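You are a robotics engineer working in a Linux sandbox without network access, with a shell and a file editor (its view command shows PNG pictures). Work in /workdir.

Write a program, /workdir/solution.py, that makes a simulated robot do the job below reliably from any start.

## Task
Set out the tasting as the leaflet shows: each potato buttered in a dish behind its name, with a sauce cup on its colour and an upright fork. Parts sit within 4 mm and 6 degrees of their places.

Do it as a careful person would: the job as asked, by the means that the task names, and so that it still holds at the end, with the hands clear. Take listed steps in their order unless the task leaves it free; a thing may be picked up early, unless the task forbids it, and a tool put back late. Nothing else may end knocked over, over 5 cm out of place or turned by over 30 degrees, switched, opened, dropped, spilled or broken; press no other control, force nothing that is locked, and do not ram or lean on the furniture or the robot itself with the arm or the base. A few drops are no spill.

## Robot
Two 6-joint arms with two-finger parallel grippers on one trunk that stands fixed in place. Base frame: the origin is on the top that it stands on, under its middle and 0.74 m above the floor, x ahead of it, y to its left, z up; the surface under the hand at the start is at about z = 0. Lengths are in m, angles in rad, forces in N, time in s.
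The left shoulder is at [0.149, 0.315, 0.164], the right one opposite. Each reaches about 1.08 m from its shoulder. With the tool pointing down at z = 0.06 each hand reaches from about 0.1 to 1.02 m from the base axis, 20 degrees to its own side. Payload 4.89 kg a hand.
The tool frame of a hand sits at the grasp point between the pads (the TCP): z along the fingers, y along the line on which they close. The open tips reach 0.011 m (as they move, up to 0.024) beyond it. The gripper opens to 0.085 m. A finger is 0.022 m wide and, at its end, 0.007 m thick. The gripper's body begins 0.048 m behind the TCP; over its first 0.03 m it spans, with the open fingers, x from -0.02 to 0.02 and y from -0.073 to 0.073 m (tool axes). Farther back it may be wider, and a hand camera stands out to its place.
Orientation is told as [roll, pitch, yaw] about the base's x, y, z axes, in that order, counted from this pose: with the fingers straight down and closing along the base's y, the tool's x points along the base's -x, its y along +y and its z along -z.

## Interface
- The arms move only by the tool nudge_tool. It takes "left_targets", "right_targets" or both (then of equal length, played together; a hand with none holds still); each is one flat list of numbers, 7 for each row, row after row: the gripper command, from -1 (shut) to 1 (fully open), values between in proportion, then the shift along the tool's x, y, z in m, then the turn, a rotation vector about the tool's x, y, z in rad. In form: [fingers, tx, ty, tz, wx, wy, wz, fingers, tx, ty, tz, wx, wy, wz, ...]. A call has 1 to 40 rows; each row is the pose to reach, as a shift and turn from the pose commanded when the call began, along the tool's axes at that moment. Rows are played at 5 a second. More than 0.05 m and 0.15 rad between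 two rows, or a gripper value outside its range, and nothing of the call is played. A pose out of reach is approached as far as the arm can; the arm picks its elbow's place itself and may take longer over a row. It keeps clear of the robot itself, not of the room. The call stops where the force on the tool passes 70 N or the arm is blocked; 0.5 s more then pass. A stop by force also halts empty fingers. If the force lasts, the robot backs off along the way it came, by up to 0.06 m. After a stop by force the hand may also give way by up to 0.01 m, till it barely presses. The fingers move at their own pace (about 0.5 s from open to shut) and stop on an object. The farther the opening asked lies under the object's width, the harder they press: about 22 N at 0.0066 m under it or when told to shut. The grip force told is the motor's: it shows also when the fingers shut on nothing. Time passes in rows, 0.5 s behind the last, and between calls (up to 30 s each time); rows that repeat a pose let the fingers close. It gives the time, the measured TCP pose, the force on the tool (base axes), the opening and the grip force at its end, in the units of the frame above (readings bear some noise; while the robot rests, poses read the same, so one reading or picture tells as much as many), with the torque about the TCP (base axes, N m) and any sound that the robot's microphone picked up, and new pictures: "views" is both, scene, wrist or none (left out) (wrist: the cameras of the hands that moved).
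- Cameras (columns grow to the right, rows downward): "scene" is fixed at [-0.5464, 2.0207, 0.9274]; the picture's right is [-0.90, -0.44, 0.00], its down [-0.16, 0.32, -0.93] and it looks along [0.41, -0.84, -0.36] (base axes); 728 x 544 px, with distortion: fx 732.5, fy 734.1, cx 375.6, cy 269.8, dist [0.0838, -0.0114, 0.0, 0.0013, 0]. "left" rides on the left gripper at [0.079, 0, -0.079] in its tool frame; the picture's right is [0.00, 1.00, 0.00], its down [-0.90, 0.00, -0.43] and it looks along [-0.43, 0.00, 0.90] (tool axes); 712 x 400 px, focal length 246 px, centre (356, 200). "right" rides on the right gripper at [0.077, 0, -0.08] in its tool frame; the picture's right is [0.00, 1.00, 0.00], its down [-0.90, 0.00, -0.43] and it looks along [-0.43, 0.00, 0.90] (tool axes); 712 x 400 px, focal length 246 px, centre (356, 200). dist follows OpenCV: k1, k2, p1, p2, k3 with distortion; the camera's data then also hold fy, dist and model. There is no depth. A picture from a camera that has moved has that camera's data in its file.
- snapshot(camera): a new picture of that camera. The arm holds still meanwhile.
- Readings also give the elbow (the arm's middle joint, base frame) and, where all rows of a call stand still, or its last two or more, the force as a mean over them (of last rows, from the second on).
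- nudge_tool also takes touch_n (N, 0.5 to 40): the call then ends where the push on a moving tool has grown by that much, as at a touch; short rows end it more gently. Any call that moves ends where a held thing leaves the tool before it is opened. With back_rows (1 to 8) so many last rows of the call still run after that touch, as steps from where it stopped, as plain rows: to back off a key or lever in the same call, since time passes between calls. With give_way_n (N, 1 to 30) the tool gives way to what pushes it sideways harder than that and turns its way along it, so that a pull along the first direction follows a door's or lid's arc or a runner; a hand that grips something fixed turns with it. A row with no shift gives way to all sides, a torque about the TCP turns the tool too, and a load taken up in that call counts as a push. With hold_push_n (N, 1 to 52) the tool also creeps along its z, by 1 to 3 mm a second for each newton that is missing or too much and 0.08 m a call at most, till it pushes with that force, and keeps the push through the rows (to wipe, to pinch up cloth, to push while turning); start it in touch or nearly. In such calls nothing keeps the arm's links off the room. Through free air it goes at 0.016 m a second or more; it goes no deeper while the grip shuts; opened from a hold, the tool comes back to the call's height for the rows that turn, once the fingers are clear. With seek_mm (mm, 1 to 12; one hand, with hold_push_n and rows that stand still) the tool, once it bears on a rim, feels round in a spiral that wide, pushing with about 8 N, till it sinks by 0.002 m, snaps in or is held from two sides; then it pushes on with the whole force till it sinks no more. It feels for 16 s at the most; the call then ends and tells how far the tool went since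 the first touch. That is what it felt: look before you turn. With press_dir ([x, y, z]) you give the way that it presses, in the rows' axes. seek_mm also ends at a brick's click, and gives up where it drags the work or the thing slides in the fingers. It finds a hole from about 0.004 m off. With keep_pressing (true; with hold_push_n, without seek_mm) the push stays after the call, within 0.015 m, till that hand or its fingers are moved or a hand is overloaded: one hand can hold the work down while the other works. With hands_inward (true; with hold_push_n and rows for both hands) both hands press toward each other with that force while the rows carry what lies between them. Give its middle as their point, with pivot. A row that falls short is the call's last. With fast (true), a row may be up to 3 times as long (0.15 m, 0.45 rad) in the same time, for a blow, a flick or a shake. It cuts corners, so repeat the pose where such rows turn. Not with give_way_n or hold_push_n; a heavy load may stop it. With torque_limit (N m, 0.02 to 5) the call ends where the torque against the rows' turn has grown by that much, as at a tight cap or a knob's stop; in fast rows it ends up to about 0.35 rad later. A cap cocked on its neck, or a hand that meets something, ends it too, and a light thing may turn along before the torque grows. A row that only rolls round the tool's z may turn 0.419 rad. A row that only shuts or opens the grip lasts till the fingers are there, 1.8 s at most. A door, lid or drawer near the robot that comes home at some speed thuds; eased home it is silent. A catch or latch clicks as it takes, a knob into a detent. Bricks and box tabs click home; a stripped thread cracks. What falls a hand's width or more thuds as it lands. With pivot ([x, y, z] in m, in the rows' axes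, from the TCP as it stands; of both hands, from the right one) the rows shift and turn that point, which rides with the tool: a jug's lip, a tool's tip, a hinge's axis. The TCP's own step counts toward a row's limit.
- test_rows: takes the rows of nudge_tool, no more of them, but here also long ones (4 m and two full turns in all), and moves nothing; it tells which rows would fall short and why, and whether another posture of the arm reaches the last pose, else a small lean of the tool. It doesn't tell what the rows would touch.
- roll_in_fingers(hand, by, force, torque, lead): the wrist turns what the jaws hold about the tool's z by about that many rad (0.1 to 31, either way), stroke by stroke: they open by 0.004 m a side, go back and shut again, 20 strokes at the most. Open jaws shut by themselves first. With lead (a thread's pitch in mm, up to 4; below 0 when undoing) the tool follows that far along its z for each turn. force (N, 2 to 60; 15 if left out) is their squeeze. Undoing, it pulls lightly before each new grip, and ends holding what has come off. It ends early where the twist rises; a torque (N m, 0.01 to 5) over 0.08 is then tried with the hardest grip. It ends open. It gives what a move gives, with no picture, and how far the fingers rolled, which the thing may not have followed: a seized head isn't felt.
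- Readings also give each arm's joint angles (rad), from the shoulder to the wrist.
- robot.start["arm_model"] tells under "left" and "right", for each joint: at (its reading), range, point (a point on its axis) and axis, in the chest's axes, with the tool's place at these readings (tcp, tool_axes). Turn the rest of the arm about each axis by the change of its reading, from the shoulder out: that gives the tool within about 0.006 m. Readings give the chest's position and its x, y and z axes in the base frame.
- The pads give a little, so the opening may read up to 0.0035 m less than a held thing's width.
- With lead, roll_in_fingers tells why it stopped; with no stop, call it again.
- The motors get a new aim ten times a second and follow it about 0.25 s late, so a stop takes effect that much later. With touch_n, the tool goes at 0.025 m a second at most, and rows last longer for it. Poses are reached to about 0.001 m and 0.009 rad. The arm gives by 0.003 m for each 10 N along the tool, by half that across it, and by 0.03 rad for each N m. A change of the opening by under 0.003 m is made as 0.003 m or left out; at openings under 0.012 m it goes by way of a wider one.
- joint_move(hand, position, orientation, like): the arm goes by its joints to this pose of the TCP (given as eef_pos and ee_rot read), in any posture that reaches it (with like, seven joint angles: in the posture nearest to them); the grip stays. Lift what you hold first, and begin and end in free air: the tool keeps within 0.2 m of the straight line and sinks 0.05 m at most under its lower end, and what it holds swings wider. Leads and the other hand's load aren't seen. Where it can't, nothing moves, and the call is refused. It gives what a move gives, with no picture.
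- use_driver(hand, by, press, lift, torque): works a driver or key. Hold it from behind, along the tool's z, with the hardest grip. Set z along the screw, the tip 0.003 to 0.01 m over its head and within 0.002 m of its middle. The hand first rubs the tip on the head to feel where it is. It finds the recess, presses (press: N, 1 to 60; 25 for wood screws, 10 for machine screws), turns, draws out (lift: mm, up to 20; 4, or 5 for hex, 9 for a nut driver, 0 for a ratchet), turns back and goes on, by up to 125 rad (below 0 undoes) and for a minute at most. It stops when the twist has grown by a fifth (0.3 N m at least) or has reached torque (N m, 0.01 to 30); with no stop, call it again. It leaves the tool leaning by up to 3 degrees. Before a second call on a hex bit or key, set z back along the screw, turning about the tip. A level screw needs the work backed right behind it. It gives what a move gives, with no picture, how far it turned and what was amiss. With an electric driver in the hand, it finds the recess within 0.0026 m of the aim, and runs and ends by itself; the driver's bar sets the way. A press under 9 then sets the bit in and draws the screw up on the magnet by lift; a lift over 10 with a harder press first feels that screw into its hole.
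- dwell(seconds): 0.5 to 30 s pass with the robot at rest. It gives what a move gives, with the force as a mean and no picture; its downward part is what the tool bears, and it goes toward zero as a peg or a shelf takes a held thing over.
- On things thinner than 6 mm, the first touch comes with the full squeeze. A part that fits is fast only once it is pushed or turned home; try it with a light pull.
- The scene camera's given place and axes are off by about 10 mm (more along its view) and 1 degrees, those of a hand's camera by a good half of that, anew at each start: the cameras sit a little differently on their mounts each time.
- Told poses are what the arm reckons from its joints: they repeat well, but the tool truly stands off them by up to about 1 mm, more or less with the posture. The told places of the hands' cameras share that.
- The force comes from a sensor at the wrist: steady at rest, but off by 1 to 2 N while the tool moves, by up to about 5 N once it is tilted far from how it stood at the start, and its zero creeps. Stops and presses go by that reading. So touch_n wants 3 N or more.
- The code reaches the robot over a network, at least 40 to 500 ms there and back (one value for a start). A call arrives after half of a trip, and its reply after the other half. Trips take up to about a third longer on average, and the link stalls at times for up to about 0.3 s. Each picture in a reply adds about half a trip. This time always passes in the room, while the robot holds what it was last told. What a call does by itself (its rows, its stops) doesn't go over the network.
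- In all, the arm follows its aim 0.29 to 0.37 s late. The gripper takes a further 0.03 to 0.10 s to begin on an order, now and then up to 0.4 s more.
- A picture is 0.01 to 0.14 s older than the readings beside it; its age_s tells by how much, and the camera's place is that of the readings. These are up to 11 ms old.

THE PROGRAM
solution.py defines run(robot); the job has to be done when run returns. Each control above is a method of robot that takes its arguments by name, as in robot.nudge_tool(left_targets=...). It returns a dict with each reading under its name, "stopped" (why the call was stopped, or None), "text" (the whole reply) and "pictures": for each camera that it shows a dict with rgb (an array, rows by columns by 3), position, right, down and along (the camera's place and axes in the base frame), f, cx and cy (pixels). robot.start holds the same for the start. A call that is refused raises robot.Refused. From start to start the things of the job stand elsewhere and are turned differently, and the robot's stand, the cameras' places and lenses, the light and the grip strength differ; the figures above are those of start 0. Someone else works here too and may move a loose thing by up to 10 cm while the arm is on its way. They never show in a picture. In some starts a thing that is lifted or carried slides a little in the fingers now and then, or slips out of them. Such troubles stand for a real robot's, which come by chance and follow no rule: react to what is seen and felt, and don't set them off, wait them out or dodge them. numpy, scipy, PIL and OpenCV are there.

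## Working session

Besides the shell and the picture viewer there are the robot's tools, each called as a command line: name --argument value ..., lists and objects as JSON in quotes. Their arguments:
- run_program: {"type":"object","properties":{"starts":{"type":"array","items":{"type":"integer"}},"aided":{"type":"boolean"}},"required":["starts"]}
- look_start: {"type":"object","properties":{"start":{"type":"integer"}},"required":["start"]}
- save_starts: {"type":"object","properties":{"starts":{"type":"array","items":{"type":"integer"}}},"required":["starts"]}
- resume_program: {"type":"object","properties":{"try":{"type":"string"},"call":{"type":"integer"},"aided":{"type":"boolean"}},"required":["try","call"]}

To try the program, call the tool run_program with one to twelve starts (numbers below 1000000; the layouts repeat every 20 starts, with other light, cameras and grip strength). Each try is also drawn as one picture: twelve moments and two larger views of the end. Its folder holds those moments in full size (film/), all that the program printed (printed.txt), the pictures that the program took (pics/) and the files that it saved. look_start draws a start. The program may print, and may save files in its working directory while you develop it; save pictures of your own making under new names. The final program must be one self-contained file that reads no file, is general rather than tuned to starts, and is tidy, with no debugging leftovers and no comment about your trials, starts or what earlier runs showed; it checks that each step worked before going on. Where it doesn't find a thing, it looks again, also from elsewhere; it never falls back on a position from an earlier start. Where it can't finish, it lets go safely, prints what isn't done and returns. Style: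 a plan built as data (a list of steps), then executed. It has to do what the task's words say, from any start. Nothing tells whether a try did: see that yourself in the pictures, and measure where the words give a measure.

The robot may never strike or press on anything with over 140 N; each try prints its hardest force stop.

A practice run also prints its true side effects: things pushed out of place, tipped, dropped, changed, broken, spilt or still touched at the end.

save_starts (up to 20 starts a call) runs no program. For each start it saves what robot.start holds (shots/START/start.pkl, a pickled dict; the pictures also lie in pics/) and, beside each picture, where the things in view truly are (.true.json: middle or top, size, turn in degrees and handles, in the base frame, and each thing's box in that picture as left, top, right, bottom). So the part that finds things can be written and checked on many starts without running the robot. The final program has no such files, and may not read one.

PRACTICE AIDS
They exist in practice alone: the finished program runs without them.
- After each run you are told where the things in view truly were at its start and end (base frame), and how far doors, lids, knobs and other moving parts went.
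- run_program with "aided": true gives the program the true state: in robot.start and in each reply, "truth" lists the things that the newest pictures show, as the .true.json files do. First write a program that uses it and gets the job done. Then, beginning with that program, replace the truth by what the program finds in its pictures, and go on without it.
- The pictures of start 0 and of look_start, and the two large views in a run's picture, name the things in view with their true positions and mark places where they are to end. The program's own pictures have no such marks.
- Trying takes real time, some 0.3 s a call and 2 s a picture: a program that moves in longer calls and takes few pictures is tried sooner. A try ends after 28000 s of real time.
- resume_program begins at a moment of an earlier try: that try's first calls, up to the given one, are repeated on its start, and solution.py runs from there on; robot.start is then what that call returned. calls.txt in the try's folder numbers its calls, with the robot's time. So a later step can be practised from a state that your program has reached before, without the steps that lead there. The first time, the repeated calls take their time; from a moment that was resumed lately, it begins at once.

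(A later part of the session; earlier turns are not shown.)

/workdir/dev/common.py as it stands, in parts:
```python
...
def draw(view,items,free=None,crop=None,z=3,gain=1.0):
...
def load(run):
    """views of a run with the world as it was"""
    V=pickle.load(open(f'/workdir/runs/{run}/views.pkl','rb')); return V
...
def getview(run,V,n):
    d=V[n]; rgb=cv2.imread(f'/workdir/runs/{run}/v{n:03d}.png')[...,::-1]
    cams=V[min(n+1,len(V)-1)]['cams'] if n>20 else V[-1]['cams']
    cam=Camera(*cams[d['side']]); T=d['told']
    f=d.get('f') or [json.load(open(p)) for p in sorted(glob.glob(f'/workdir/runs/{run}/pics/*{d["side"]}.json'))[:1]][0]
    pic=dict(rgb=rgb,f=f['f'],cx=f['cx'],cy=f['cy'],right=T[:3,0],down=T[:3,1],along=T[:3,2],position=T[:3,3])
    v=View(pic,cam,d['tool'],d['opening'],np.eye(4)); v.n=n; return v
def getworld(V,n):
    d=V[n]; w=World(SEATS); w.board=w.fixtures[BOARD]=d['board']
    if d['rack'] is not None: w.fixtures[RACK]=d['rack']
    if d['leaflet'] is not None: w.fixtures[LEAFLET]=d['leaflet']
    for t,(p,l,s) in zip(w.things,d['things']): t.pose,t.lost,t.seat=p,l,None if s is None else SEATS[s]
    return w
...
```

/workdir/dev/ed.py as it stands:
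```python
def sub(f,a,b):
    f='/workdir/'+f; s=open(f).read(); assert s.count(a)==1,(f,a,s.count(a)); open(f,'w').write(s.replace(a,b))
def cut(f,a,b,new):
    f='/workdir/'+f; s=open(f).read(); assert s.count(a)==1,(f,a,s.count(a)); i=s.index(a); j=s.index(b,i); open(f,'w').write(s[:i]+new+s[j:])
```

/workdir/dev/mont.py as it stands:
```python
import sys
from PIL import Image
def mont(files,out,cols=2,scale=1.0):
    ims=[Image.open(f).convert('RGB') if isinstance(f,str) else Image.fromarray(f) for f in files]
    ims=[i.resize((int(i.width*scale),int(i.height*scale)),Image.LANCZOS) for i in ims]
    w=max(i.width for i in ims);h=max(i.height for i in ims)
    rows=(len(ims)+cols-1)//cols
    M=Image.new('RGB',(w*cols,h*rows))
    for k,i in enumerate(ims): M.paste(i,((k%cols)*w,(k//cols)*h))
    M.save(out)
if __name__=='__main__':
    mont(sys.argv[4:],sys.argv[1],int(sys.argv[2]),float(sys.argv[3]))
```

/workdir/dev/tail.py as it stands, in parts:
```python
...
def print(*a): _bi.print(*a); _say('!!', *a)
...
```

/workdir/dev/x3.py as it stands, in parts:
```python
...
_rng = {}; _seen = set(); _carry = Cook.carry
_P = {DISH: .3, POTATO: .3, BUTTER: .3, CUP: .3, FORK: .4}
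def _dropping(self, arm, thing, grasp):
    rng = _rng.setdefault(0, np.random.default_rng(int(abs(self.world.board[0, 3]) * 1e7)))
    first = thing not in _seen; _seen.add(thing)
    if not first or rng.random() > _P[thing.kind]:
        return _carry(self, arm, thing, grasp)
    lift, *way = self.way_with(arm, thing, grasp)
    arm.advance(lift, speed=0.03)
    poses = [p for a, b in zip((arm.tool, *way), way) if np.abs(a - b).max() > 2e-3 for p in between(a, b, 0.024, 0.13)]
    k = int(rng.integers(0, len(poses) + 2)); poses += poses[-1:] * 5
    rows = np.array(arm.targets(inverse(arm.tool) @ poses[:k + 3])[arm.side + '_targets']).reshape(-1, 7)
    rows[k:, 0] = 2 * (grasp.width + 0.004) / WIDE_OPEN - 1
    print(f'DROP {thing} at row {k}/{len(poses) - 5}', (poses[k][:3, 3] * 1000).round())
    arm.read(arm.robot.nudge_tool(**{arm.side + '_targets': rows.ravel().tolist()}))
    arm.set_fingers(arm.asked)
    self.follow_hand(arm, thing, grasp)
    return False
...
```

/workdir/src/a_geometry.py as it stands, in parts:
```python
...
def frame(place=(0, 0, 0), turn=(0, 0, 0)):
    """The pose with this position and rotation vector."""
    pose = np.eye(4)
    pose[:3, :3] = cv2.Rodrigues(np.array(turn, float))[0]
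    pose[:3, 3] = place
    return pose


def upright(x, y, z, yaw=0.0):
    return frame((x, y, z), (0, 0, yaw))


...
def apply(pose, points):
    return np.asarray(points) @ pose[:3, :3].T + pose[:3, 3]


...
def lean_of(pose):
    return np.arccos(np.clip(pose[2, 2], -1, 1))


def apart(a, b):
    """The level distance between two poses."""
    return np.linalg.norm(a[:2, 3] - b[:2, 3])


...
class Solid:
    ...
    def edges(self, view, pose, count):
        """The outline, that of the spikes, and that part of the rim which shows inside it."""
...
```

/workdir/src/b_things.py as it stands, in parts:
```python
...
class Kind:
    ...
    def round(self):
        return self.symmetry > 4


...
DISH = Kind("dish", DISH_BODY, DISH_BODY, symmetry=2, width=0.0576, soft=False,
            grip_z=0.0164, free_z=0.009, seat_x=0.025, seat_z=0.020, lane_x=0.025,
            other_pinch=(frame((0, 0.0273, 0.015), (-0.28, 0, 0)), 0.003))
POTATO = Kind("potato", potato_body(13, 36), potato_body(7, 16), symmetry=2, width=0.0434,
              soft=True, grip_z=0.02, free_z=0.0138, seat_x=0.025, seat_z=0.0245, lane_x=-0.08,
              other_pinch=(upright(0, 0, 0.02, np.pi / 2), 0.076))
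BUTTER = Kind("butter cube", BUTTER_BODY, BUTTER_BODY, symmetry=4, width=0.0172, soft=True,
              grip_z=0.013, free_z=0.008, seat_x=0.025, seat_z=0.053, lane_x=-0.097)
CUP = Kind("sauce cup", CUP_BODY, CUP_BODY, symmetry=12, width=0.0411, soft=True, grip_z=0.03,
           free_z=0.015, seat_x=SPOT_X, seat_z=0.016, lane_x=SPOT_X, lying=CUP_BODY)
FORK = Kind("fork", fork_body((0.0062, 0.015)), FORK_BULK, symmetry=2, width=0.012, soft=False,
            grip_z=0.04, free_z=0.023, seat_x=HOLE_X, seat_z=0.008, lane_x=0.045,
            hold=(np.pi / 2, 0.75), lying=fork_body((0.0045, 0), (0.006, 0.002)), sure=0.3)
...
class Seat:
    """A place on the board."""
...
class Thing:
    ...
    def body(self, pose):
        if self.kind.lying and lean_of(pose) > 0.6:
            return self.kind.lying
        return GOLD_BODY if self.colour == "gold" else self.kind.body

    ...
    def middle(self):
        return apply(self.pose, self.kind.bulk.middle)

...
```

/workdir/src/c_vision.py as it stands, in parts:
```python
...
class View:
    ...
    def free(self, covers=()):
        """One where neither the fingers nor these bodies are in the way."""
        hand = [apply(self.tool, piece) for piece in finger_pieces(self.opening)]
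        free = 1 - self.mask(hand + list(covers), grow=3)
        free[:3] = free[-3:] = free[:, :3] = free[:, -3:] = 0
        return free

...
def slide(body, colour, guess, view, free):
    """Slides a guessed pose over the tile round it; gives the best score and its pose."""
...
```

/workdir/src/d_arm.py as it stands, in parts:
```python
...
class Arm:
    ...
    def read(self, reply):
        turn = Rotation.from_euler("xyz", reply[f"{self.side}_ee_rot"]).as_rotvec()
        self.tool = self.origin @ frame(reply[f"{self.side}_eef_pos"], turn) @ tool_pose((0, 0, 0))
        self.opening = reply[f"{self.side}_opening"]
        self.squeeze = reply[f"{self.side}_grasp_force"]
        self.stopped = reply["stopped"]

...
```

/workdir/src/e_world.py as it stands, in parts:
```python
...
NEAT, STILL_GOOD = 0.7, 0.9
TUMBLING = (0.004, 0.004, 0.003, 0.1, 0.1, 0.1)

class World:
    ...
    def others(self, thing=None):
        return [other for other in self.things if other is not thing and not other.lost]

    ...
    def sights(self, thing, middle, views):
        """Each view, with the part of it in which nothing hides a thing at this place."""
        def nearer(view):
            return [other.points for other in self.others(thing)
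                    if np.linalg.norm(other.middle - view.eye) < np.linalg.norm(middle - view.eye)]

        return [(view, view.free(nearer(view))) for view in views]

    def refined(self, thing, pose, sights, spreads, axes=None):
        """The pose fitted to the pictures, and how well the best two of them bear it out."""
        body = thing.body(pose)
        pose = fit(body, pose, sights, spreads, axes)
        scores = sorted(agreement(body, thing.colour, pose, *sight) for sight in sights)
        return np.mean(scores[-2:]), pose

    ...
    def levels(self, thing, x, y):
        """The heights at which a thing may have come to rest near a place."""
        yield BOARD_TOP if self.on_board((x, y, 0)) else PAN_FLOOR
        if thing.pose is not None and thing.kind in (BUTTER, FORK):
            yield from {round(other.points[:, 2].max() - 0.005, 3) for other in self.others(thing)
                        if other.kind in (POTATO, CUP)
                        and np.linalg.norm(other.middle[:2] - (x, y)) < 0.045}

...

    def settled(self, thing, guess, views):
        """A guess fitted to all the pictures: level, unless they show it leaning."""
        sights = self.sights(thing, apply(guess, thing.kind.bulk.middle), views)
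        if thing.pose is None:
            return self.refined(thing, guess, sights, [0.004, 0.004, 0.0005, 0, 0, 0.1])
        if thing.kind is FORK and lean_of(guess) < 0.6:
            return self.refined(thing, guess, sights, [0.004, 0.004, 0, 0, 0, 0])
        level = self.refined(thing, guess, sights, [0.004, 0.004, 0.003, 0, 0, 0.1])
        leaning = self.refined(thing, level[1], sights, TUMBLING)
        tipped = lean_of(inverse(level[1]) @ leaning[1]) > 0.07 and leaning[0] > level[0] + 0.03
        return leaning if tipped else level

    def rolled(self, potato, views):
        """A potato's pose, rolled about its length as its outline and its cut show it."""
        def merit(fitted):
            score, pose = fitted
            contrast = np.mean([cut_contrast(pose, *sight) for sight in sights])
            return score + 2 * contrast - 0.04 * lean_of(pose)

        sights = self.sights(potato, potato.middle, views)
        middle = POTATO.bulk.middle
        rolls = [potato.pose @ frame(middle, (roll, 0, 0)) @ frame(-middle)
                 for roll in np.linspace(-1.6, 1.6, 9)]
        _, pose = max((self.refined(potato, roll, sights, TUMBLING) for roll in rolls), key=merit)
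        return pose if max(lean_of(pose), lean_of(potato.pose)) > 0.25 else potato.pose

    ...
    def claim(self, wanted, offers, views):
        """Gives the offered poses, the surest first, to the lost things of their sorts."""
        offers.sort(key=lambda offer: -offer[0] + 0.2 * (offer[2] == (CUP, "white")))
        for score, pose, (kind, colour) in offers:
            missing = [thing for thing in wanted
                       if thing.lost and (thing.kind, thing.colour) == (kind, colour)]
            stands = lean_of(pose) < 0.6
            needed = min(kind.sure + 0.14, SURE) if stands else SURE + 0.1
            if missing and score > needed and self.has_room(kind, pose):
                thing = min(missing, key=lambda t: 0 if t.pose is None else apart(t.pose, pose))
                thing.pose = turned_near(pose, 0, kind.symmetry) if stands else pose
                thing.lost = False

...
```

View /tmp/m.png

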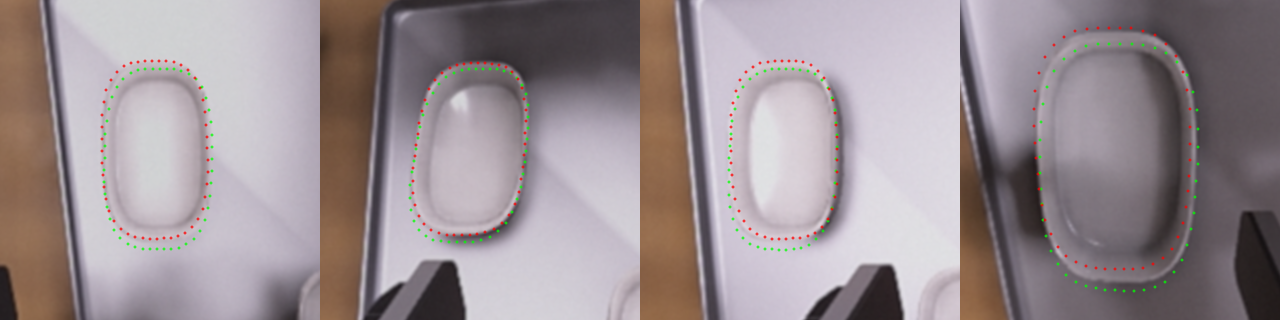

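```bash
cd /workdir/dev && cat > t25.py <<'E'
from common import *
import re
def tname(t): return {DISH:'oval dish',BUTTER:'butter cube',FORK:'tasting fork',POTATO:f'baked {t.colour} potato',CUP:f'{t.colour} sauce cup'}[t.kind]
def refinds(pats):
  for pat in pats:
    for d in sorted(glob.glob('/workdir/runs/'+pat)):
        if not os.path.exists(d+'/views.pkl'): continue
        run=os.path.basename(d); V=None; ns=[]; step=''
        for l in open(d+'/out.txt'):
            if l.startswith('=='): step=l
            if l.startswith('  view'): ns.append(int(l.split()[1]))
            if l.startswith('  found') and 'setting' in step and 'fork' not in l:
                V=V or load(run); m=re.match(r'  found (.*?) \[(.*?)\] yaw (\S+) lean (\S+)',l)
                yield run,V,ns[-3:],m.group(1),np.array(m.group(2).split(),float)/1000,np.radians(float(m.group(3))),float(m.group(4))
if __name__=='__main__':
  for run,V,ns,name,p,yaw,lean in refinds(('01[6-9]_*','02[0-3]_*')):
    if lean>40: continue
    try: vs=[getview(run,V,k) for k in ns]; w=getworld(V,ns[0])
    except Exception: continue
    t=Thing(*[(t.kind,t.colour) for t in w.things if str(t)==name][0]); t.pose=upright(*p,yaw)
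    for o in w.others():
        if str(o)==name and apart(o.pose,t.pose)<.02: o.lost=True
    T=[x for x in V[ns[-1]]['truth'] or [] if x['name']==tname(t) and np.linalg.norm(x['centre']-t.middle)<.02]
    if not T: continue
    z=min(w.levels(t,*p[:2]),key=lambda z:abs(z-p[2])); S=w.sights(t,t.middle,vs); R=[]
    for s in S:
        g=slide(t.kind.body,t.colour,upright(*p[:2],z,yaw),*s)[1]
        a=w.refined(t,g,S,[0.004,0.004,0.0005,0,0,0.1]); b=w.refined(t,a[1],S,[0.004,0.004,0.003,0,0,0.1]); c=w.refined(t,b[1],S,TUMBLING); R.append((a,b,c))
    B=[max(r,key=itemgetter(0)) for r in zip(*R)]
    print(run[:3],run[9:],ns[0],name[4:16],'true z',round((T[0]['centre'][2]-t.kind.bulk.middle[2]-z)*1000),'tilt',T[0]['tilt'],*[f'| {s:.2f} e{np.linalg.norm(apply(q,t.kind.bulk.middle)-T[0]["centre"])*1000:.1f}' for s,q in B],f'{np.degrees(lean_of(B[2][1])):.0f}')
E
timeout 570 python t25.py
```

```text
018 6 80 white sauce  true z 0 tilt 0 | 0.87 e1.4 | 0.86 e1.8 | 0.87 e1.7 1
020 12 18 white dish true z 1 tilt 0 | 0.89 e1.6 | 0.88 e1.3 | 0.90 e1.2 3
020 13 39 russet potat true z -1 tilt 0 | 0.95 e1.6 | 0.95 e1.7 | 0.94 e1.8 3
020 14 69 green sauce  true z 0 tilt 0 | 0.88 e2.5 | 0.89 e2.4 | 0.90 e2.5 1
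020 15 149 yellow butte true z -1 tilt 0 | 0.70 e1.7 | 0.72 e1.7 | 0.73 e1.7 1
020 15 149 yellow butte true z 0 tilt 0 | 0.77 e1.4 | 0.75 e1.8 | 0.75 e1.2 7
020 15 155 yellow butte true z -1 tilt 0 | 0.80 e1.6 | 0.79 e1.4 | 0.79 e1.4 1
021 19 41 gold potato true z -1 tilt 0 | 0.96 e0.9 | 0.96 e0.9 | 0.96 e1.1 2
021 37 18 white dish true z 1 tilt 0 | 0.78 e2.5 | 0.78 e2.3 | 0.79 e2.3 3
021 52 34 russet potat true z -1 tilt 0 | 0.96 e1.2 | 0.96 e1.1 | 0.96 e1.2 5
022 0 26 white dish true z 0 tilt 8 | 0.87 e0.9 | 0.87 e1.9 | 0.96 e1.0 9
022 0 39 white dish true z 7 tilt 16 | 0.66 e7.4 | 0.68 e9.1 | 0.77 e3.4 11
022 0 52 red potato true z 8 tilt 19 | 0.64 e8.5 | 0.67 e6.3 | 0.87 e1.5 19
022 0 61 gold potato true z -1 tilt 0 | 0.93 e0.5 | 0.94 e0.9 | 0.94 e0.8 1
022 0 70 purple potat true z 1 tilt 0 | 0.86 e0.8 | 0.86 e0.9 | 0.87 e0.9 2
022 0 92 yellow butte true z -3 tilt 90 | 0.73 e2.9 | 0.85 e1.3 | 0.87 e1.2 2
022 0 98 yellow butte true z -3 tilt 90 | 0.74 e3.4 | 0.81 e1.3 | 0.82 e1.4 2
022 0 150 yellow butte true z -2 tilt 0 | 0.58 e4.1 | 0.69 e1.6 | 0.72 e1.9 3
022 0 150 yellow butte true z -1 tilt 0 | 0.81 e0.8 | 0.83 e1.3 | 0.83 e1.3 3
022 1 39 russet potat true z 4 tilt 33 | 0.58 e4.1 | 0.74 e1.2 | 0.74 e1.2 0
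022 1 50 russet potat true z -1 tilt 84 | 0.63 e3.0 | 0.64 e3.7 | 0.65 e3.2 4
022 1 54 russet potat true z -1 tilt 84 | 0.65 e0.7 | 0.65 e0.8 | 0.68 e0.7 7
022 2 22 white dish true z 0 tilt 7 | 0.83 e1.4 | 0.82 e3.6 | 0.93 e1.3 5
022 2 43 red potato true z -1 tilt 0 | 0.92 e0.9 | 0.92 e1.0 | 0.93 e0.9 2
022 2 52 gold potato true z -1 tilt 0 | 0.96 e0.9 | 0.96 e0.9 | 0.96 e0.9 3
022 2 89 white sauce  true z 0 tilt 0 | 0.86 e0.9 | 0.89 e1.7 | 0.90 e1.5 3
022 2 98 orange sauce true z 0 tilt 0 | 0.85 e0.9 | 0.86 e1.9 | 0.87 e1.8 1
022 3 26 white dish true z 1 tilt 0 | 0.87 e1.1 | 0.87 e1.0 | 0.87 e1.0 1
```

```bash
cd /workdir && python - <<'E'
exec(open('dev/ed.py').read())
cut('src/e_world.py','    def settled','    def rolled','''    def settled(self, thing, guess, views):
        """A guess fitted to all the pictures: on its level, unless they clearly say otherwise."""
        sights = self.sights(thing, apply(guess, thing.kind.bulk.middle), views)
        best = score, pose = self.refined(thing, guess, sights, RESTING)
        if thing.pose is not None and (thing.kind is not FORK or lies(guess)):
            for spreads, doubt in ((RAISED, 0.04), (TUMBLING, 0.07)):
                score, pose = self.refined(thing, pose, sights, spreads)
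                best = max(best, (score - doubt, pose), key=itemgetter(0))
        return best

''')
sub('src/e_world.py','TUMBLING = (0.004','''# How far a fit may shift and turn a guessed pose.
RESTING = (0.004, 0.004, 0.0005, 0, 0, 0.1)
RAISED = (0.004, 0.004, 0.003, 0, 0, 0.1)
TUMBLING = (0.004''')
E
grep -n "0\.6\b" src/*.py | grep lean
```

```text
src/b_things.py:135:        if self.kind.lying and lean_of(pose) > 0.6:
src/e_world.py:117:        spin_unseen = thing.kind in (CUP, FORK) and lean_of(thing.pose) < 0.6
src/e_world.py:276:            stands = lean_of(pose) < 0.6
src/g_job.py:179:        if thing.kind is not FORK or lean_of(thing.pose) < 0.6:
```

```bash
cd /workdir && python - <<'E'
exec(open('dev/ed.py').read())
sub('src/e_world.py','''        best = score, pose = self.refined(thing, guess, sights, RESTING)
        if thing.pose is not None and (thing.kind is not FORK or lies(guess)):
''','''        if thing.kind is FORK and stands(guess):
            return self.refined(thing, guess, sights, [0.004, 0.004, 0, 0, 0, 0])
        best = score, pose = self.refined(thing, guess, sights, RESTING)
        if thing.pose is not None:
''')
sub('src/a_geometry.py','def apart(a, b):','''def stands(pose):
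    return lean_of(pose) < 0.6


def apart(a, b):''')
sub('src/b_things.py','lean_of(pose) > 0.6','not stands(pose)')
sub('src/e_world.py','lean_of(thing.pose) < 0.6','stands(thing.pose)')
sub('src/e_world.py','            stands = lean_of(pose) < 0.6\n','')
sub('src/e_world.py','SURE) if stands else','SURE) if stands(pose) else')
sub('src/e_world.py','kind.symmetry) if stands else','kind.symmetry) if stands(pose) else')
sub('src/g_job.py','lean_of(thing.pose) < 0.6','stands(thing.pose)')
s=open('dev/x3.py').read()
s=s.replace("_P = {DISH: .3, POTATO: .3, BUTTER: .3, CUP: .3, FORK: .4}","_P = {DISH: .1, POTATO: .15, BUTTER: .15, CUP: .2, FORK: .35}")
s=s.replace("k = int(rng.integers(0, len(poses) + 2))","k = int(rng.integers(0, min(len(poses), 12)))")
open('dev/x4.py','w').write(s)
E
./build.sh dev dev/x4.py; grep -l slipped runs/0{1,2}*/printed.txt; for r in 021_start19 021_start52 020_start13 018_start6; do grep -B6 slipped runs/$r/out.txt | cut -c1-210; done
```

```text
1735 solution.py
runs/021_start52/printed.txt
runs/022_start0/printed.txt
runs/022_start1/printed.txt
runs/022_start2/printed.txt
runs/022_start3/printed.txt
runs/023_start102/printed.txt
   #141 t271.0 r n1 [ 415.7 -281.9   41.4] [0.004, 0.148, 0.068] ask 43.9 op 43.6/0.3 F[0.3, -0.1, 0.5] 
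   #142 t272.8 r n1 [ 415.1 -282.2   41.6] [0.004, 0.148, 0.068] ask 41.5 op 42.0/2.7 F[-0.1, -0.3, 0.5] 
   #143 t275.8 r n9 [ 414.8 -282.5   85.4] [0.0, 0.153, 0.058] ask 41.5 op 42.0/2.7 F[0.1, 0.3, -0.7] 
   #144 t277.6 r n33 [ 346.  -233.4   85.2] [0.0, 0.141, 0.031] ask 41.5 op 40.8/0.0 F[0.3, -0.6, 0.0] stopped in row 5 (right hand): the held thing left the tool; the commanded pose is now the measured 
   #145 t279.0 r n1 [ 345.7 -233.2   85.2] [0.0, 0.141, 0.031] ask 49.4 op 49.6/0.1 F[0.1, -0.2, 0.0] 
   #146 t281.0 r n5 [ 345.5 -233.2  145. ] [0.0, 0.141, 0.031] ask 49.4 op 49.6/0.0 F[-0.1, -0.1, -0.2] 
!! setting out the potato at RUSSET: the russet potato slipped out of the fingers
```

run_program --starts '[4,5,6,7]' --aided true

```text
start 4: the program ran to its end; ended at 1129 s after 594 calls; force stops 0; side effects: none; picture: runs/024_start4/film.png
truly, at the start (base frame, m): tasting board middle [0.322, 0.109, 0.012], turned -90.0 degrees; oval dish middle [0.267, 0.423, 0.013], turned -93.0 degrees; baked russet potato middle [0.404, -0.177, 0.021], turned 4.0 degrees; butter cube middle [0.256, -0.34, 0.013], turned -87.0 degrees; orange sauce cup middle [0.314, 0.589, 0.021], turned -95.0 degrees; tasting fork middle [0.192, -0.172, 0.055], turned -90.0 degrees; oval dish middle [0.275, 0.512, 0.013], turned -98.0 degrees; baked red potato middle [0.292, -0.177, 0.021], turned -3.0 degrees; butter cube middle [0.312, -0.34, 0.013], turned -94.0 degrees; white sauce cup middle [0.457, 0.577, 0.021], turned -95.0 degrees; tasting fork middle [0.192, -0.216, 0.055], turned -90.0 degrees; oval dish middle [0.403, 0.411, 0.013], turned -96.0 degrees; baked gold potato middle [0.405, -0.259, 0.021], turned 2.0 degrees; butter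 cube middle [0.368, -0.34, 0.013], turned -89.0 degrees; green sauce cup middle [0.242, 0.595, 0.021], turned -95.0 degrees; tasting fork middle [0.193, -0.26, 0.055], turned -90.0 degrees
truly, at the end (base frame, m): tasting board middle [0.322, 0.109, 0.012], turned -90.0 degrees; oval dish middle [0.347, 0.067, 0.029], turned -89.0 degrees; baked russet potato middle [0.346, 0.235, 0.042], turned 1.0 degrees; butter cube middle [0.352, 0.068, 0.065], turned -88.0 degrees; orange sauce cup middle [0.261, 0.234, 0.033], turned -94.0 degrees; tasting fork middle [0.42, -0.017, 0.055], turned -89.0 degrees; oval dish middle [0.347, 0.235, 0.029], turned -90.0 degrees; baked red potato middle [0.348, 0.151, 0.042], turned 1.0 degrees; butter cube middle [0.346, 0.235, 0.062], turned -89.0 degrees; white sauce cup middle [0.262, 0.15, 0.033], turned -95.0 degrees; tasting fork middle [0.419, 0.067, 0.055], turned -90.0 degrees; oval dish middle [0.349, -0.017, 0.029], turned -90.0 degrees; baked gold potato middle [0.348, 0.068, 0.042], turned 1.0 degrees; butter cube middle [0.347, 0.152, 0.062], turned -90.0 degrees; green sauce cup middle [0.262, 0.066, 0.033], turned -96.0 degrees; tasting fork middle [0.419, 0.151, 0.055], turned -89.0 degrees
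DROP the white dish at row 6/17 [362. 344.  78.]
setting out the dish at RED: the white dish slipped out of the fingers
setting out the dish at RED: the white dish is not between the fingers
setting out the dish at RED: the white dish slipped out of the fingers
setting out the dish at RED: the white dish slipped out of the fingers
The tasting is set out.

start 5: the program ran to its end; ended at 1734 s after 1098 calls; force stops 0; side effects: none; picture: runs/024_start5/film.png
truly, at the start (base frame, m): tasting board middle [0.353, 0.013, 0.012], turned -89.0 degrees; oval dish middle [0.263, 0.282, 0.013], turned -88.0 degrees; baked russet potato middle [0.437, -0.293, 0.021], turned 1.0 degrees; butter cube middle [0.28, -0.448, 0.013], turned -90.0 degrees; orange sauce cup middle [0.295, 0.452, 0.021], turned -90.0 degrees; tasting fork middle [0.226, -0.276, 0.055], turned -93.0 degrees; oval dish middle [0.263, 0.372, 0.013], turned -93.0 degrees; baked red potato middle [0.325, -0.287, 0.021], turned -6.0 degrees; white sauce cup middle [0.439, 0.452, 0.021], turned -90.0 degrees; tasting fork middle [0.223, -0.32, 0.055], turned -93.0 degrees; oval dish middle [0.399, 0.282, 0.013], turned -91.0 degrees; baked gold potato middle [0.433, -0.375, 0.021], turned -1.0 degrees; butter cube middle [0.392, -0.454, 0.013], turned -92.0 degrees; green sauce cup middle [0.223, 0.452, 0.021], turned -90.0 degrees; tasting fork middle [0.221, -0.364, 0.055], turned -93.0 degrees; oval dish middle [0.399, 0.372, 0.013], turned -88.0 degrees
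truly, at the end (base frame, m): tasting board middle [0.353, 0.013, 0.012], turned -89.0 degrees; oval dish middle [0.38, -0.028, 0.029], turned -88.0 degrees; baked russet potato middle [0.375, 0.139, 0.042], turned 2.0 degrees; butter cube middle [0.378, 0.055, 0.062], turned -88.0 degrees; orange sauce cup middle [0.289, 0.137, 0.033], turned -88.0 degrees; tasting fork middle [0.446, 0.141, 0.055], turned 91.0 degrees; oval dish middle [0.374, 0.14, 0.029], turned -89.0 degrees; baked red potato middle [0.377, 0.055, 0.042], turned 2.0 degrees; butter cube middle [0.374, 0.139, 0.062], turned -88.0 degrees; white sauce cup middle [0.291, 0.054, 0.033], turned -89.0 degrees; tasting fork middle [0.45, -0.027, 0.055], turned -88.0 degrees; oval dish middle [0.382, -0.112, 0.029], turned -88.0 degrees; baked gold potato middle [0.379, -0.029, 0.042], turned 1.0 degrees; butter cube middle [0.379, -0.029, 0.062], turned -88.0 degrees; green sauce cup middle [0.294, -0.031, 0.033], turned -90.0 degrees; tasting fork middle [0.448, 0.058, 0.055], turned -88.0 degrees
DROP the white dish at row 1/18 [283. 269.  78.]
setting out the dish at GOLD: the white dish slipped out of the fingers
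DROP the white dish at row 11/17 [376. 140.  78.]
setting out the dish at RED: the white dish slipped out of the fingers
DROP the yellow butter cube at row 4/31 [ 276. -358.   82.]
setting out the butter cube at RED: the yellow butter cube slipped out of the fingers
DROP the yellow butter cube at row 10/29 [ 294. -243.   82.]
setting out the butter cube at GOLD: the yellow butter cube slipped out of the fingers
DROP the white sauce cup at row 1/22 [429. 432.  87.]
setting out the sauce cup at RED: the white sauce cup slipped out of the fingers
DROP the brown fork at row 2/21 [ 265. -246.   96.]
setting out the fork at PURPLE: the brown fork slipped out of the fingers
setting out the fork at PURPLE: the right arm did not get there: fell short
setting out the fork at PURPLE: the right arm finds no way
setting out the fork at PURPLE: the right arm finds no way
setting out the fork at PURPLE: the right arm finds no way
setting out the fork at PURPLE: the right arm finds no way
DROP the brown fork at row 6/36 [ 302. -296.   90.]
setting out the fork at RUSSET: the brown fork slipped out of the fingers
setting out the fork at RUSSET: the hand met something on its way down to the brown fork
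setting out the fork at RUSSET: the hand met something on its way down to the brown fork
setting out the fork at RUSSET: the hand met something on its way down to the brown fork
setting out the fork at RUSSET: the hand met something on its way down to the brown fork
setting out the fork at RUSSET: the hand met something on its way down to the brown fork
putting right the fork at PURPLE: the brown fork is not seen where it was put
putting right the fork at RUSSET: the brown fork is not seen where it was put
The tasting is set out.

start 6: the program ran to its end; ended at 1129 s after 563 calls; force stops 0; side effects: none; picture: runs/024_start6/film.png
truly, at the start (base frame, m): tasting board middle [0.356, 0.014, 0.012], turned -93.0 degrees; oval dish middle [0.284, 0.335, 0.013], turned -92.0 degrees; baked russet potato middle [0.423, -0.26, 0.021], turned 2.0 degrees; orange sauce cup middle [0.327, 0.503, 0.021], turned -94.0 degrees; tasting fork middle [0.211, -0.246, 0.055], turned -92.0 degrees; oval dish middle [0.29, 0.425, 0.013], turned -97.0 degrees; baked red potato middle [0.311, -0.256, 0.021], turned -5.0 degrees; white sauce cup middle [0.471, 0.493, 0.021], turned -94.0 degrees; tasting fork middle [0.209, -0.29, 0.055], turned -92.0 degrees; oval dish middle [0.419, 0.326, 0.013], turned -95.0 degrees; baked gold potato middle [0.42, -0.342, 0.021], turned 0.0 degrees; butter cube middle [0.38, -0.421, 0.013], turned -91.0 degrees; green sauce cup middle [0.256, 0.508, 0.021], turned -94.0 degrees; tasting fork middle [0.208, -0.334, 0.055], turned -92.0 degrees; oval dish middle [0.426, 0.416, 0.013], turned -92.0 degrees; baked purple potato middle [0.308, -0.338, 0.021], turned -7.0 degrees
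truly, at the end (base frame, m): tasting board middle [0.356, 0.014, 0.012], turned -93.0 degrees; oval dish middle [0.38, -0.029, 0.029], turned -94.0 degrees; baked russet potato middle [0.387, 0.139, 0.042], turned -2.0 degrees; butter cube middle [0.379, -0.028, 0.062], turned -93.0 degrees; orange sauce cup middle [0.302, 0.143, 0.033], turned -101.0 degrees; tasting fork middle [0.448, -0.116, 0.055], turned -93.0 degrees; oval dish middle [0.389, 0.139, 0.029], turned -93.0 degrees; baked red potato middle [0.383, 0.055, 0.042], turned -3.0 degrees; butter cube middle [0.387, 0.139, 0.062], turned -93.0 degrees; white sauce cup middle [0.298, 0.059, 0.033], turned -97.0 degrees; tasting fork middle [0.452, -0.032, 0.055], turned -93.0 degrees; oval dish middle [0.376, -0.113, 0.029], turned -93.0 degrees; baked gold potato middle [0.38, -0.029, 0.042], turned -3.0 degrees; green sauce cup middle [0.294, -0.025, 0.033], turned -98.0 degrees; tasting fork middle [0.455, 0.052, 0.055], turned 88.0 degrees; oval dish middle [0.383, 0.055, 0.029], turned -93.0 degrees
DROP the orange sauce cup at row 7/17 [315. 320.  87.]
setting out the sauce cup at RUSSET: the orange sauce cup slipped out of the fingers
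DROP the brown fork at row 7/30 [ 326. -227.   96.]
setting out the fork at RED: the brown fork slipped out of the fingers
setting out the fork at RED: the brown fork is not seen where it was put
The tasting is set out.

start 7: the program ran to its end; ended at 925 s after 596 calls; force stops 0; side effects: none; picture: runs/024_start7/film.png
truly, at the start (base frame, m): tasting board middle [0.326, 0.023, 0.012], turned -91.0 degrees; oval dish middle [0.263, 0.282, 0.013], turned -88.0 degrees; baked russet potato middle [0.408, -0.23, 0.021], turned 8.0 degrees; butter cube middle [0.27, -0.402, 0.013], turned -83.0 degrees; orange sauce cup middle [0.295, 0.452, 0.021], turned -90.0 degrees; tasting fork middle [0.196, -0.238, 0.055], turned -86.0 degrees; oval dish middle [0.263, 0.372, 0.013], turned -93.0 degrees; baked red potato middle [0.296, -0.237, 0.021], turned 1.0 degrees; butter cube middle [0.326, -0.399, 0.013], turned -90.0 degrees; white sauce cup middle [0.439, 0.452, 0.021], turned -90.0 degrees; tasting fork middle [0.199, -0.282, 0.055], turned -86.0 degrees; oval dish middle [0.399, 0.282, 0.013], turned -91.0 degrees; baked gold potato middle [0.413, -0.312, 0.021], turned 6.0 degrees; butter cube middle [0.382, -0.395, 0.013], turned -85.0 degrees; green sauce cup middle [0.223, 0.452, 0.021], turned -90.0 degrees; tasting fork middle [0.202, -0.326, 0.055], turned -86.0 degrees
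truly, at the end (base frame, m): tasting board middle [0.326, 0.023, 0.012], turned -91.0 degrees; oval dish middle [0.35, -0.104, 0.029], turned -91.0 degrees; baked russet potato middle [0.352, 0.148, 0.042], turned 0.0 degrees; butter cube middle [0.351, -0.104, 0.062], turned -91.0 degrees; orange sauce cup middle [0.267, 0.149, 0.033], turned -89.0 degrees; tasting fork middle [0.422, -0.104, 0.055], turned -93.0 degrees; oval dish middle [0.351, 0.065, 0.029], turned -89.0 degrees; baked red potato middle [0.351, 0.065, 0.042], turned 0.0 degrees; butter cube middle [0.351, 0.064, 0.062], turned -91.0 degrees; white sauce cup middle [0.266, 0.065, 0.033], turned -90.0 degrees; tasting fork middle [0.422, -0.02, 0.055], turned -91.0 degrees; oval dish middle [0.351, -0.02, 0.029], turned -90.0 degrees; baked gold potato middle [0.352, -0.02, 0.042], turned 0.0 degrees; butter cube middle [0.352, 0.148, 0.062], turned -90.0 degrees; green sauce cup middle [0.266, -0.018, 0.033], turned -90.0 degrees; tasting fork middle [0.423, 0.064, 0.055], turned -93.0 degrees
setting out the potato at PURPLE: the purple potato is not where it was
setting out the potato at PURPLE: the purple potato slipped out of the fingers
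setting out the potato at PURPLE: the purple potato is not seen where it was put
DROP the green sauce cup at row 4/23 [242. 365.  88.]
setting out the sauce cup at GOLD: the green sauce cup slipped out of the fingers
DROP the brown fork at row 11/28 [ 369. -160.  136.]
setting out the fork at RED: the brown fork slipped out of the fingers
The tasting is set out.
```

```bash
cd /workdir && awk '/== setting out the butter cube at GOLD/,/== setting out the butter cube at PURPLE/' runs/024_start4/out.txt | cut -c1-200; awk '/== checking/,0' runs/024_start4/out.txt | grep -E "butter|view|FINAL" | cut -c1-220; cd dev; python - <<'E'
from common import *
V=load('024_start4'); last=None
for n,d in enumerate(V):
    T=[(x['centre'],x['yaw'],x['tilt']) for x in d['truth'] or [] if x['name']=='butter cube' and abs(x['centre'][1]-0.068)<.02]
    if T and T!=last: print(n,T); last=T
E
```

```text
== setting out the butter cube at GOLD
  grasp right cost 0.19 tilt 0.30 side -0 goal 0 w 0.0172 open 0.0332 0.2s
   #376 t679.4 r n17 [ 260.2 -339.2  100.2] [-0.002, 0.3, 0.03] ask 33.2 op 33.2/0.0 F[-0.5, 0.1, 0.7] 
  view 76
  track the yellow butter cube ok [0.9, 0.9] moved [ 0.1 -0.6  0. ]  | err [-0.4 -0.4 -0.7] 0.1 tilt 0
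  track the brown fork ok [0.61, 0.61] moved [ 0.2 -0.8  0. ]  | err [  0.1 -43.9   0.5] 0.1 tilt 0
  track the brown fork ok [0.6, 0.6] moved [ 0.1 -0.3  0. ]  | err [-0.5  0.1  0.5] 0.1 tilt 0
   #378 t685.3 r n21 [ 261.7 -339.4   38.4] [0.0, 0.302, 0.056] ask 33.2 op 33.2/0.0 F[-0.9, 0.6, 0.5] 
  view 77
  track the yellow butter cube ok [0.84, 0.84] moved [0.2 0.3 0. ]  | err [-0.2 -0.1 -0.7] 0.0 tilt 0
   #380 t687.4 r n2 [ 263.2 -340.4   38.3] [0.0, 0.302, 0.056] ask 33.2 op 33.2/0.1 F[-0.7, 0.5, 0.8] 
   #381 t688.8 r n1 [ 263.1 -340.4   39.1] [0.0, 0.297, 0.051] ask 18.3 op 18.4/0.1 F[-0.6, 0.2, 0.1] 
   #382 t690.7 r n1 [ 263.1 -340.4   39.1] [0.0, 0.297, 0.051] ask 16.3 op 16.5/2.0 F[-0.8, 0.2, 0.3] 
   #383 t692.2 r n1 [ 263.1 -340.4   39.1] [0.0, 0.297, 0.051] ask 21.5 op 21.3/0.0 F[-0.6, 0.2, -0.1] 
   #384 t694.1 r n1 [ 263.1 -340.4   39.1] [0.0, 0.297, 0.051] ask 18.0 op 18.4/0.0 F[-0.6, 0.3, 0.6] 
   #385 t695.3 r n1 [ 263.1 -340.4   39.1] [0.0, 0.297, 0.051] ask 16.3 op 16.5/2.6 F[-0.7, 0.5, 0.8] 
   #386 t698.2 r n9 [ 262.3 -339.7   82.5] [0.0, 0.297, 0.051] ask 16.3 op 16.5/2.1 F[-0.5, 0.2, -0.5] 
   #387 t705.2 r n30 [353.7  67.4 112.8] [0.002, 0.307, 0.009] ask 16.3 op 16.5/2.1 F[-0.6, 0.3, 0.0] 
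  view 78
  hold unmoved 0.40 [0.55, 0.77, 0.77, 0.67, 0.36, 0.78, 0.78, 0.57, 0.51, 0.39] slid [  6.4  -0.  -11.8] [ 0.  -9.3 -0. ] | err [  5.8   0.4 -12.5] 0.5 tilt 1
  boardfit n 127 0.96 [ 0.1 -0.2]
   #389 t707.5 r n3 [354.7  67.2 113.5] [-0.004, 0.459, 0.002] ask 16.3 op 16.5/2.3 F[-0.9, 0.7, 0.7] 
   #390 t711.7 r n16 [354.6  67.3  98.8] [-0.003, 0.457, 0.002] ask 16.3 op 16.5/1.9 F[-0.6, 1.0, 1.2] 
   #391 t712.9 r n1 [354.6  67.2  98.7] [0.005, 0.461, 0.007] ask 23.2 op 23.2/0.1 F[-0.9, 0.8, 0.8] 
   #392 t714.9 r n5 [354.7  67.4 159. ] [0.005, 0.459, 0.007] ask 23.2 op 23.2/0.2 F[-0.9, 1.4, 0.4] 
  view 79
  track the yellow butter cube ok [0.64, 0.65] moved [1.3 0.9 0. ] SEAT 1.5mm 3.0deg | err [-3.5 -0.1 -3.7] 1.3 tilt 59
== setting out the butter cube at PURPLE
  view 116
  view 117
  view 118
  track the yellow butter cube ok [0.85, 0.85, 0.85, 0.85] moved [-0.4 -0.4  0. ] SEAT 0.7mm 1.0deg | err [ -4.7 -84.4  -3.8] -2.7 tilt 59
  track the yellow butter cube ok [0.75, 0.75, 0.75, 0.75] moved [-0.  -0.1  0. ] SEAT 1.0mm 0.5deg | err [-0.2  0.1 -0.8] 0.8 tilt 0
  track the yellow butter cube ok [0.81, 0.81, 0.81, 0.81] moved [-0.6  0.1  0. ] SEAT 0.4mm 0.7deg | err [-0.1  0.2 -0.8] 0.0 tilt 0
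  track the yellow butter cube ok [0.53, 0.53, 0.53, 0.48] moved [1.  0.6 0. ] SEAT 2.7mm 2.7deg | err [-2.5  0.6 -3.7] 1.1 tilt 59
  view 119
  view 120
  view 121
  track the yellow butter cube ok [0.87, 0.87, 0.87, 0.87] moved [ 0.4 -0.4  0. ] SEAT 0.1mm 1.6deg | err [ -4.3 -84.8  -3.8] -3.2 tilt 59
  track the yellow butter cube ok [0.79, 0.79, 0.79, 0.79] moved [ 0.3 -0.3  0. ] SEAT 0.8mm 0.2deg | err [ 0.1 -0.3 -0.8] 0.2 tilt 0
  track the yellow butter cube ok [0.84, 0.84, 0.84, 0.84] moved [ 0.3 -0.3  0. ] SEAT 0.2mm 0.6deg | err [ 0.2 -0.1 -0.8] -0.0 tilt 0
  track the yellow butter cube ok [0.51, 0.51, 0.48, 0.52] moved [0.5 0.  0. ] SEAT 3.2mm 0.7deg | err [-2.   0.6 -3.7] -1.0 tilt 59
== putting right the butter cube at RUSSET
== putting right the butter cube at RED
== putting right the butter cube at GOLD
== putting right the butter cube at PURPLE
FINAL d2:0.5/1.0 d1:0.4/0.6 d0:0.7/1.0 d3:0.8/0.7 p0:0.2/0.5 p1:1.0/0.4 p2:1.0/0.2 p3:0.3/0.0 b3:0.1/1.6 b1:0.8/0.2 b0:0.2/0.6 b2:3.2/0.7 s3:1.0/0.0 s2:0.5/0.0 s1:0.6/0.0 s0:0.4/0.0 f2:0.1/0.0 f3:0.3/0.0 f0:0.5/0.0 f1:0.
78 [([0.346, 0.067, 0.087], -90.0, 1)]
79 [([0.352, 0.068, 0.065], -88.0, 59)]
```

```bash
cd /workdir/dev && cat > t26.py <<'E'
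from common import *
run='024_start4'; V=load(run); ims=[]
v=getview(run,V,78); w=getworld(V,78); t=[t for t in w.things if t.seat==Seat(BUTTER,2)][0]
def E(v,p): return apply(p,BUTTER.body.edges(v,p,60)[0])
sl=t.pose@frame((0.0064,0,-0.0118),(0,-0.162,0))
ims.append(draw(v,[],crop=(t.middle,45),z=4)); ims.append(draw(v,[(E(v,t.pose),(0,255,0)),(E(v,sl),(255,0,0))],free=v.free(),crop=(t.middle,45),z=4))
S=t.seat.pose(w.board)
for n in (79,116,117,118,120,121):
    v=getview(run,V,n); ims.append(draw(v,[(E(v,S),(0,255,0))],crop=(S[:3,3],30),z=6))
mont(ims,'/tmp/m.png',4)
E
python t26.py; cd ..; for d in runs/02[0134]_*; do awk '/^==/{s=$0} /  hold/{ if (s ~ /butter/) print }' $d/out.txt; done | awk '{print $3,$4,$5}' | tr -d '[,' | sort -n | awk '{printf "%s/%s/%s ",$1,$2,$3}'; echo; grep -h "hold unm" runs/02[0-4]_*/out.txt | python -c "
import sys,re,numpy as np
for l in sys.stdin:
    m=re.search(r'slid \[(.*?)\]',l); v=np.array(m.group(1).split(),float)
    if np.linalg.norm(v)>1.6: print(l[:200].rstrip())"
```

```text
0.17/0.51/0.74 0.21/0.48/0.82 0.28/0.75/0.68 0.29/0.64/0.81 0.32/0.57/0.73 0.33/0.68/0.84 0.34/0.5/0.74 0.35/0.69/0.73 0.36/0.64/0.81 0.36/0.69/0.84 0.36/0.73/0.83 0.40/0.55/0.77 0.41/0.63/0.78 0.41/0.73/0.8 0.42/0.58/0.78 0.43/0.77/0.81 0.44/0.44/0.73 0.45/0.69/0.75 0.46/0.6/0.82 0.46/0.66/0.73 0.48/0.64/0.79 0.50/0.79/0.81 0.51/0.72/0.83 0.51/0.77/0.8 0.52/0.51/0.77 0.52/0.59/0.76 0.54/0.54/0.78 0.55/0.68/0.78 0.55/0.73/0.81 0.57/0.64/0.81 0.57/0.72/0.81 0.57/0.76/0.85 0.57/0.77/0.77 0.57/0.78/0.83 0.58/0.68/0.71 0.58/0.75/0.82 0.59/0.65/0.76 0.59/0.7/0.75 0.60/0.68/0.71 0.61/0.8/0.85 0.62/0.62/0.79 0.62/0.64/0.79 0.62/0.67/0.78 0.62/0.71/0.78 0.62/0.74/0.83 0.63/0.67/0.8 0.63/0.68/0.79 0.63/0.72/0.76 0.64/0.75/0.82 0.64/0.75/0.82 0.65/0.66/0.77 0.65/0.7/0.82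 0.65/0.76/0.82 0.66/0.65/0.81 0.66/0.67/0.78 0.67/0.72/0.82 0.67/0.72/0.83 0.67/0.75/0.84 0.68/0.78/0.83 0.69/0.7/0.77 0.69/0.71/0.79 0.69/0.71/0.8 0.69/0.72/0.79 0.69/0.78/0.81 0.70/0.72/0.75 0.70/0.72/0.76 0.70/0.76/0.82 0.71/0.76/0.79 0.71/0.76/0.84 0.72/0.7/0.8 0.72/0.72/0.8 0.72/0.73/0.83 0.72/0.75/0.79 0.73/0.73/0.8 0.73/0.74/0.76 0.73/0.74/0.79 0.73/0.75/0.82 0.74/0.74/0.83 0.74/0.76/0.81 0.74/0.76/0.82 0.74/0.76/0.84 0.74/0.77/0.84 0.75/0.76/0.77 0.75/0.77/0.77 0.75/0.8/0.82 0.76/0.76/0.83 0.76/0.78/0.81 0.76/0.78/0.83 0.77/0.78/0.83 0.78/0.8/0.82 0.79/0.81/0.84 0.80/0.78/0.83 0.80/0.8/0.8 0.80/0.8/0.83 0.80/0.81/0.84 0.83/0.84/0.84 
  hold unmoved 0.54 [0.79, 0.96, 0.96, 0.89] slid [-1.6 -0.1  1.9] [0.1 4.  0.3] | err [-0.9  0.   0.9] 0.1 tilt 4
  hold unmoved 0.42 [0.58, 0.78, 0.73, 0.65] slid [-2.5  0.   4.8] [-0.  -2.7  0.1] | err [-2.   0.2  4.3] -0.0 tilt 0
  hold unmoved 0.52 [0.51, 0.77, 0.85, 0.85] slid [-0.1  0.  -1.8] [-0.  -1.3  0. ] | err [  4.9 -83.9  24. ] -0.0 tilt 0
  hold unmoved 0.70 [0.71, 0.9, 0.85, 0.63] slid [-0.6 -0.2  1.8] [ 0.1 -0.5  0. ]
  hold unmoved 0.56 [0.56, 0.93, 0.86, 0.83] slid [ 0.8 -0.3  1.9] [ 0.  -1.7  0. ] | err [ 0.6 -1.   1.2] 0.8 tilt 0
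  hold unmoved 0.70 [0.74, 0.98, 0.86, 0.85] slid [-0.6 -0.7  1.4] [0.1 0.7 0.3] | err [-0.4  0.4  1.1] 0.5 tilt 1
  hold unmoved 0.56 [0.62, 0.82, 0.79, 0.64] slid [ 2.7  0.7 -1.9] [-0.  -5.8 -0.4] | err [ 0.9  0.9 -2. ] -0.1 tilt 0
  hold unmoved 0.64 [0.66, 0.87, 0.77, 0.75] slid [-0.9 -0.3  1.7] [ 0.1 -1.   0. ]
  hold unmoved 0.49 [0.52, 0.84, 0.79, 0.42] slid [ 0.8 -0.6  1.4] [ 0.1 -0.8  0. ] | err [-0.1  0.2  1.1] -0.8 tilt 1
  hold unmoved 0.73 [0.76, 0.97, 0.89, 0.63] slid [-0.7  0.6  1.4] [0.  0.2 0.1] | err [-0.8 -1.2  0.7] 0.7 tilt 0
  hold unmoved 0.43 [0.73, 0.9, 0.72, 0.67] slid [ 1.8 -1.2 -1.2] [-0.  -5.3 -0.3] | err [-1.4 -1.4 -1.3] 0.3 tilt 0
  hold unmoved 0.42 [0.71, 0.88, 0.87, 0.66] slid [ 1.4 -1.2 -2.3] [-0.  -4.3 -0.1] | err [-0.9 -1.2 -0.6] 0.1 tilt 0
  hold unmoved 0.33 [0.46, 0.79, 0.8, 0.61] slid [ 1.3 -1.2 -2.5] [ 0.  -5.7  0. ] | err [-1.1 -0.5 -0.8] 1.3 tilt 2
  hold unmoved 0.55 [0.56, 0.77, 0.76, 0.49] slid [ 1.9  0.3 -1.3] [-0.  -1.1 -0.2]
  hold unmoved 0.44 [0.52, 0.9, 0.9, 0.73] slid [ 0.3 -0.6 -2. ] [-0.1 -0.7 -0. ]
  hold unmoved 0.49 [0.5, 0.83, 0.52, 0.34] slid [ 4.2 -0.2 -1.6] [ 0.  -2.5  0. ] | err [ 0.   0.6 -3.5] 8.9 tilt 3
  hold unmoved 0.30 [0.27, 0.82, 0.38, 0.4] slid [ 3.2 -0.2  0.7] [-0.  -1.8 -0. ] | err [ 1.1  0.1 -5.5] 8.8 tilt 2
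  hold unmoved 0.32 [0.38, 0.52, 0.55, 0.53] slid [ 0.   2.8 -2. ] [ 6.7 -0.  -0. ] | err [-0.3  0.4 -8. ] 2.9 tilt 161
  hold unmoved 0.34 [0.38, 0.52, 0.49, 0.53] slid [-0.2 -0.3 -7.9] [-0.5  0.2  0.1] | err [-0.6 -0.1 -7.1] -2.0 tilt 0
  hold unmoved 0.33 [0.42, 0.58, 0.59, 0.6] slid [-0.1 -0.6 -8.4] [-0.7 -0.3 -0.2] | err [-1.  -0.2 -7.1] -1.2 tilt 1
  hold unmoved 0.48 [0.64, 0.79, 0.73, 0.47] slid [-2.2 -0.   4.9] [-0.  -2.6  0.1] | err [-2.7  0.1  6. ] 0.2 tilt 1
  hold unmoved 0.42 [0.64, 0.87, 0.79, 0.54] slid [-0.7 -1.5  0.9] [ 0.  -0.8  0. ]
  hold unmoved 0.37 [0.52, 0.83, 0.66, 0.66] slid [-1.  -1.4  1.4] [ 0.  -0.4  0. ] | err [-2.   0.1  1. ] -5.3 tilt 0
  hold unmoved 0.44 [0.51, 0.75, 0.5, 0.31] slid [ 2.3 -0.9 -2.4] [ 0.1 -0.6  0. ] | err [ 0.7 -0.  -2.2] -5.5 tilt 1
  hold unmoved 0.63 [0.74, 0.89, 0.74, 0.61] slid [ 1.8 -0.2 -0.4] [-0.  -3.4 -0.1] | err [ 1.4 -0.  -1.4] 0.1 tilt 1
  hold unmoved 0.49 [0.74, 0.92, 0.91, 0.7] slid [ 0.8 -1.1 -1.7] [ 0.  -4.1 -0. ] | err [ 0.5 -0.6 -0.7] -0.3 tilt 0
  hold unmoved 0.34 [0.5, 0.74, 0.61, 0.46] slid [-0.8 -0.   5.3] [ 0.  -2.3 -0. ] | err [  3.1 -83.6  30.6] -0.1 tilt 0
  hold unmoved 0.70 [0.72, 0.91, 0.85, 0.6] slid [-0.4  0.2  1.7] [ 0.  -0.6  0. ]
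  hold unmoved 0.74 [0.77, 0.92, 0.82, 0.75] slid [-0.5  0.3  1.5] [-0.  -0.1 -0. ] | err [ 1.3 -1.2  1.4] 2.9 tilt 0
  hold unmoved 0.69 [0.68, 0.88, 0.83, 0.55] slid [-0.5  0.2  1.6] [ 0.  -0.6 -0. ] | err [ 1.  -1.   0.9] 1.6 tilt 0
  hold unmoved 0.31 [0.29, 0.35, 0.52, 0.51] slid [ 0.3 -0.2 -4.2] [0.  0.8 0.5] | err [ 1.5 -0.2 -3.6] -0.2 tilt 1
  hold unmoved 0.64 [0.68, 0.91, 0.77, 0.49, 0.67, 0.91, 0.77, 0.75, 0.57, 0.18] slid [ 2.3 -0.1 -1.6] [-0.  -3.4  0. ] | err [-0.   0.2 -2.4] -0.3 tilt 0
  hold unmoved 0.67 [0.7, 0.91, 0.75, 0.7, 0.67, 0.78, 0.77, 0.81, 0.87, 0.76] slid [-1.2  0.   1.2] [0.2 3.5 0.6] | err [-1.   1.1  0.5] 1.0 tilt 5
  hold unmoved 0.65 [0.7, 0.76, 0.84, 0.82, 0.63, 0.62, 0.6, 0.88, 0.87, 0.63] slid [-3.1  0.1  2.6] [-0.1  2.  -0.4] | err [-0.5  1.1 -0.4] 0.4 tilt 5
  hold unmoved 0.56 [0.61, 0.98, 0.89, 0.82, 0.69, 0.82, 0.78, 0.89, 0.88, 0.9] slid [-1.7  0.1 -0.1] [-0.1  0.5 -0.4]
  hold unmoved 0.40 [0.55, 0.77, 0.77, 0.67, 0.36, 0.78, 0.78, 0.57, 0.51, 0.39] slid [  6.4  -0.  -11.8] [ 0.  -9.3 -0. ] | err [  5.8   0.4 -12.5] 0.5 tilt 1
  hold unmoved 0.39 [0.46, 0.51, 0.53, 0.62, 0.51, 0.4, 0.45, 0.39, 0.46, 0.48] slid [-1.3  0.  -9.2] [0.  6.3 0.1]
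  hold unmoved 0.47 [0.5, 0.72, 0.6, 0.51, 0.67, 0.7, 0.56, 0.33, 0.28, 0.32] slid [ 1.  -0.3  1.7] [-0.1  0.7 -0.4]
```

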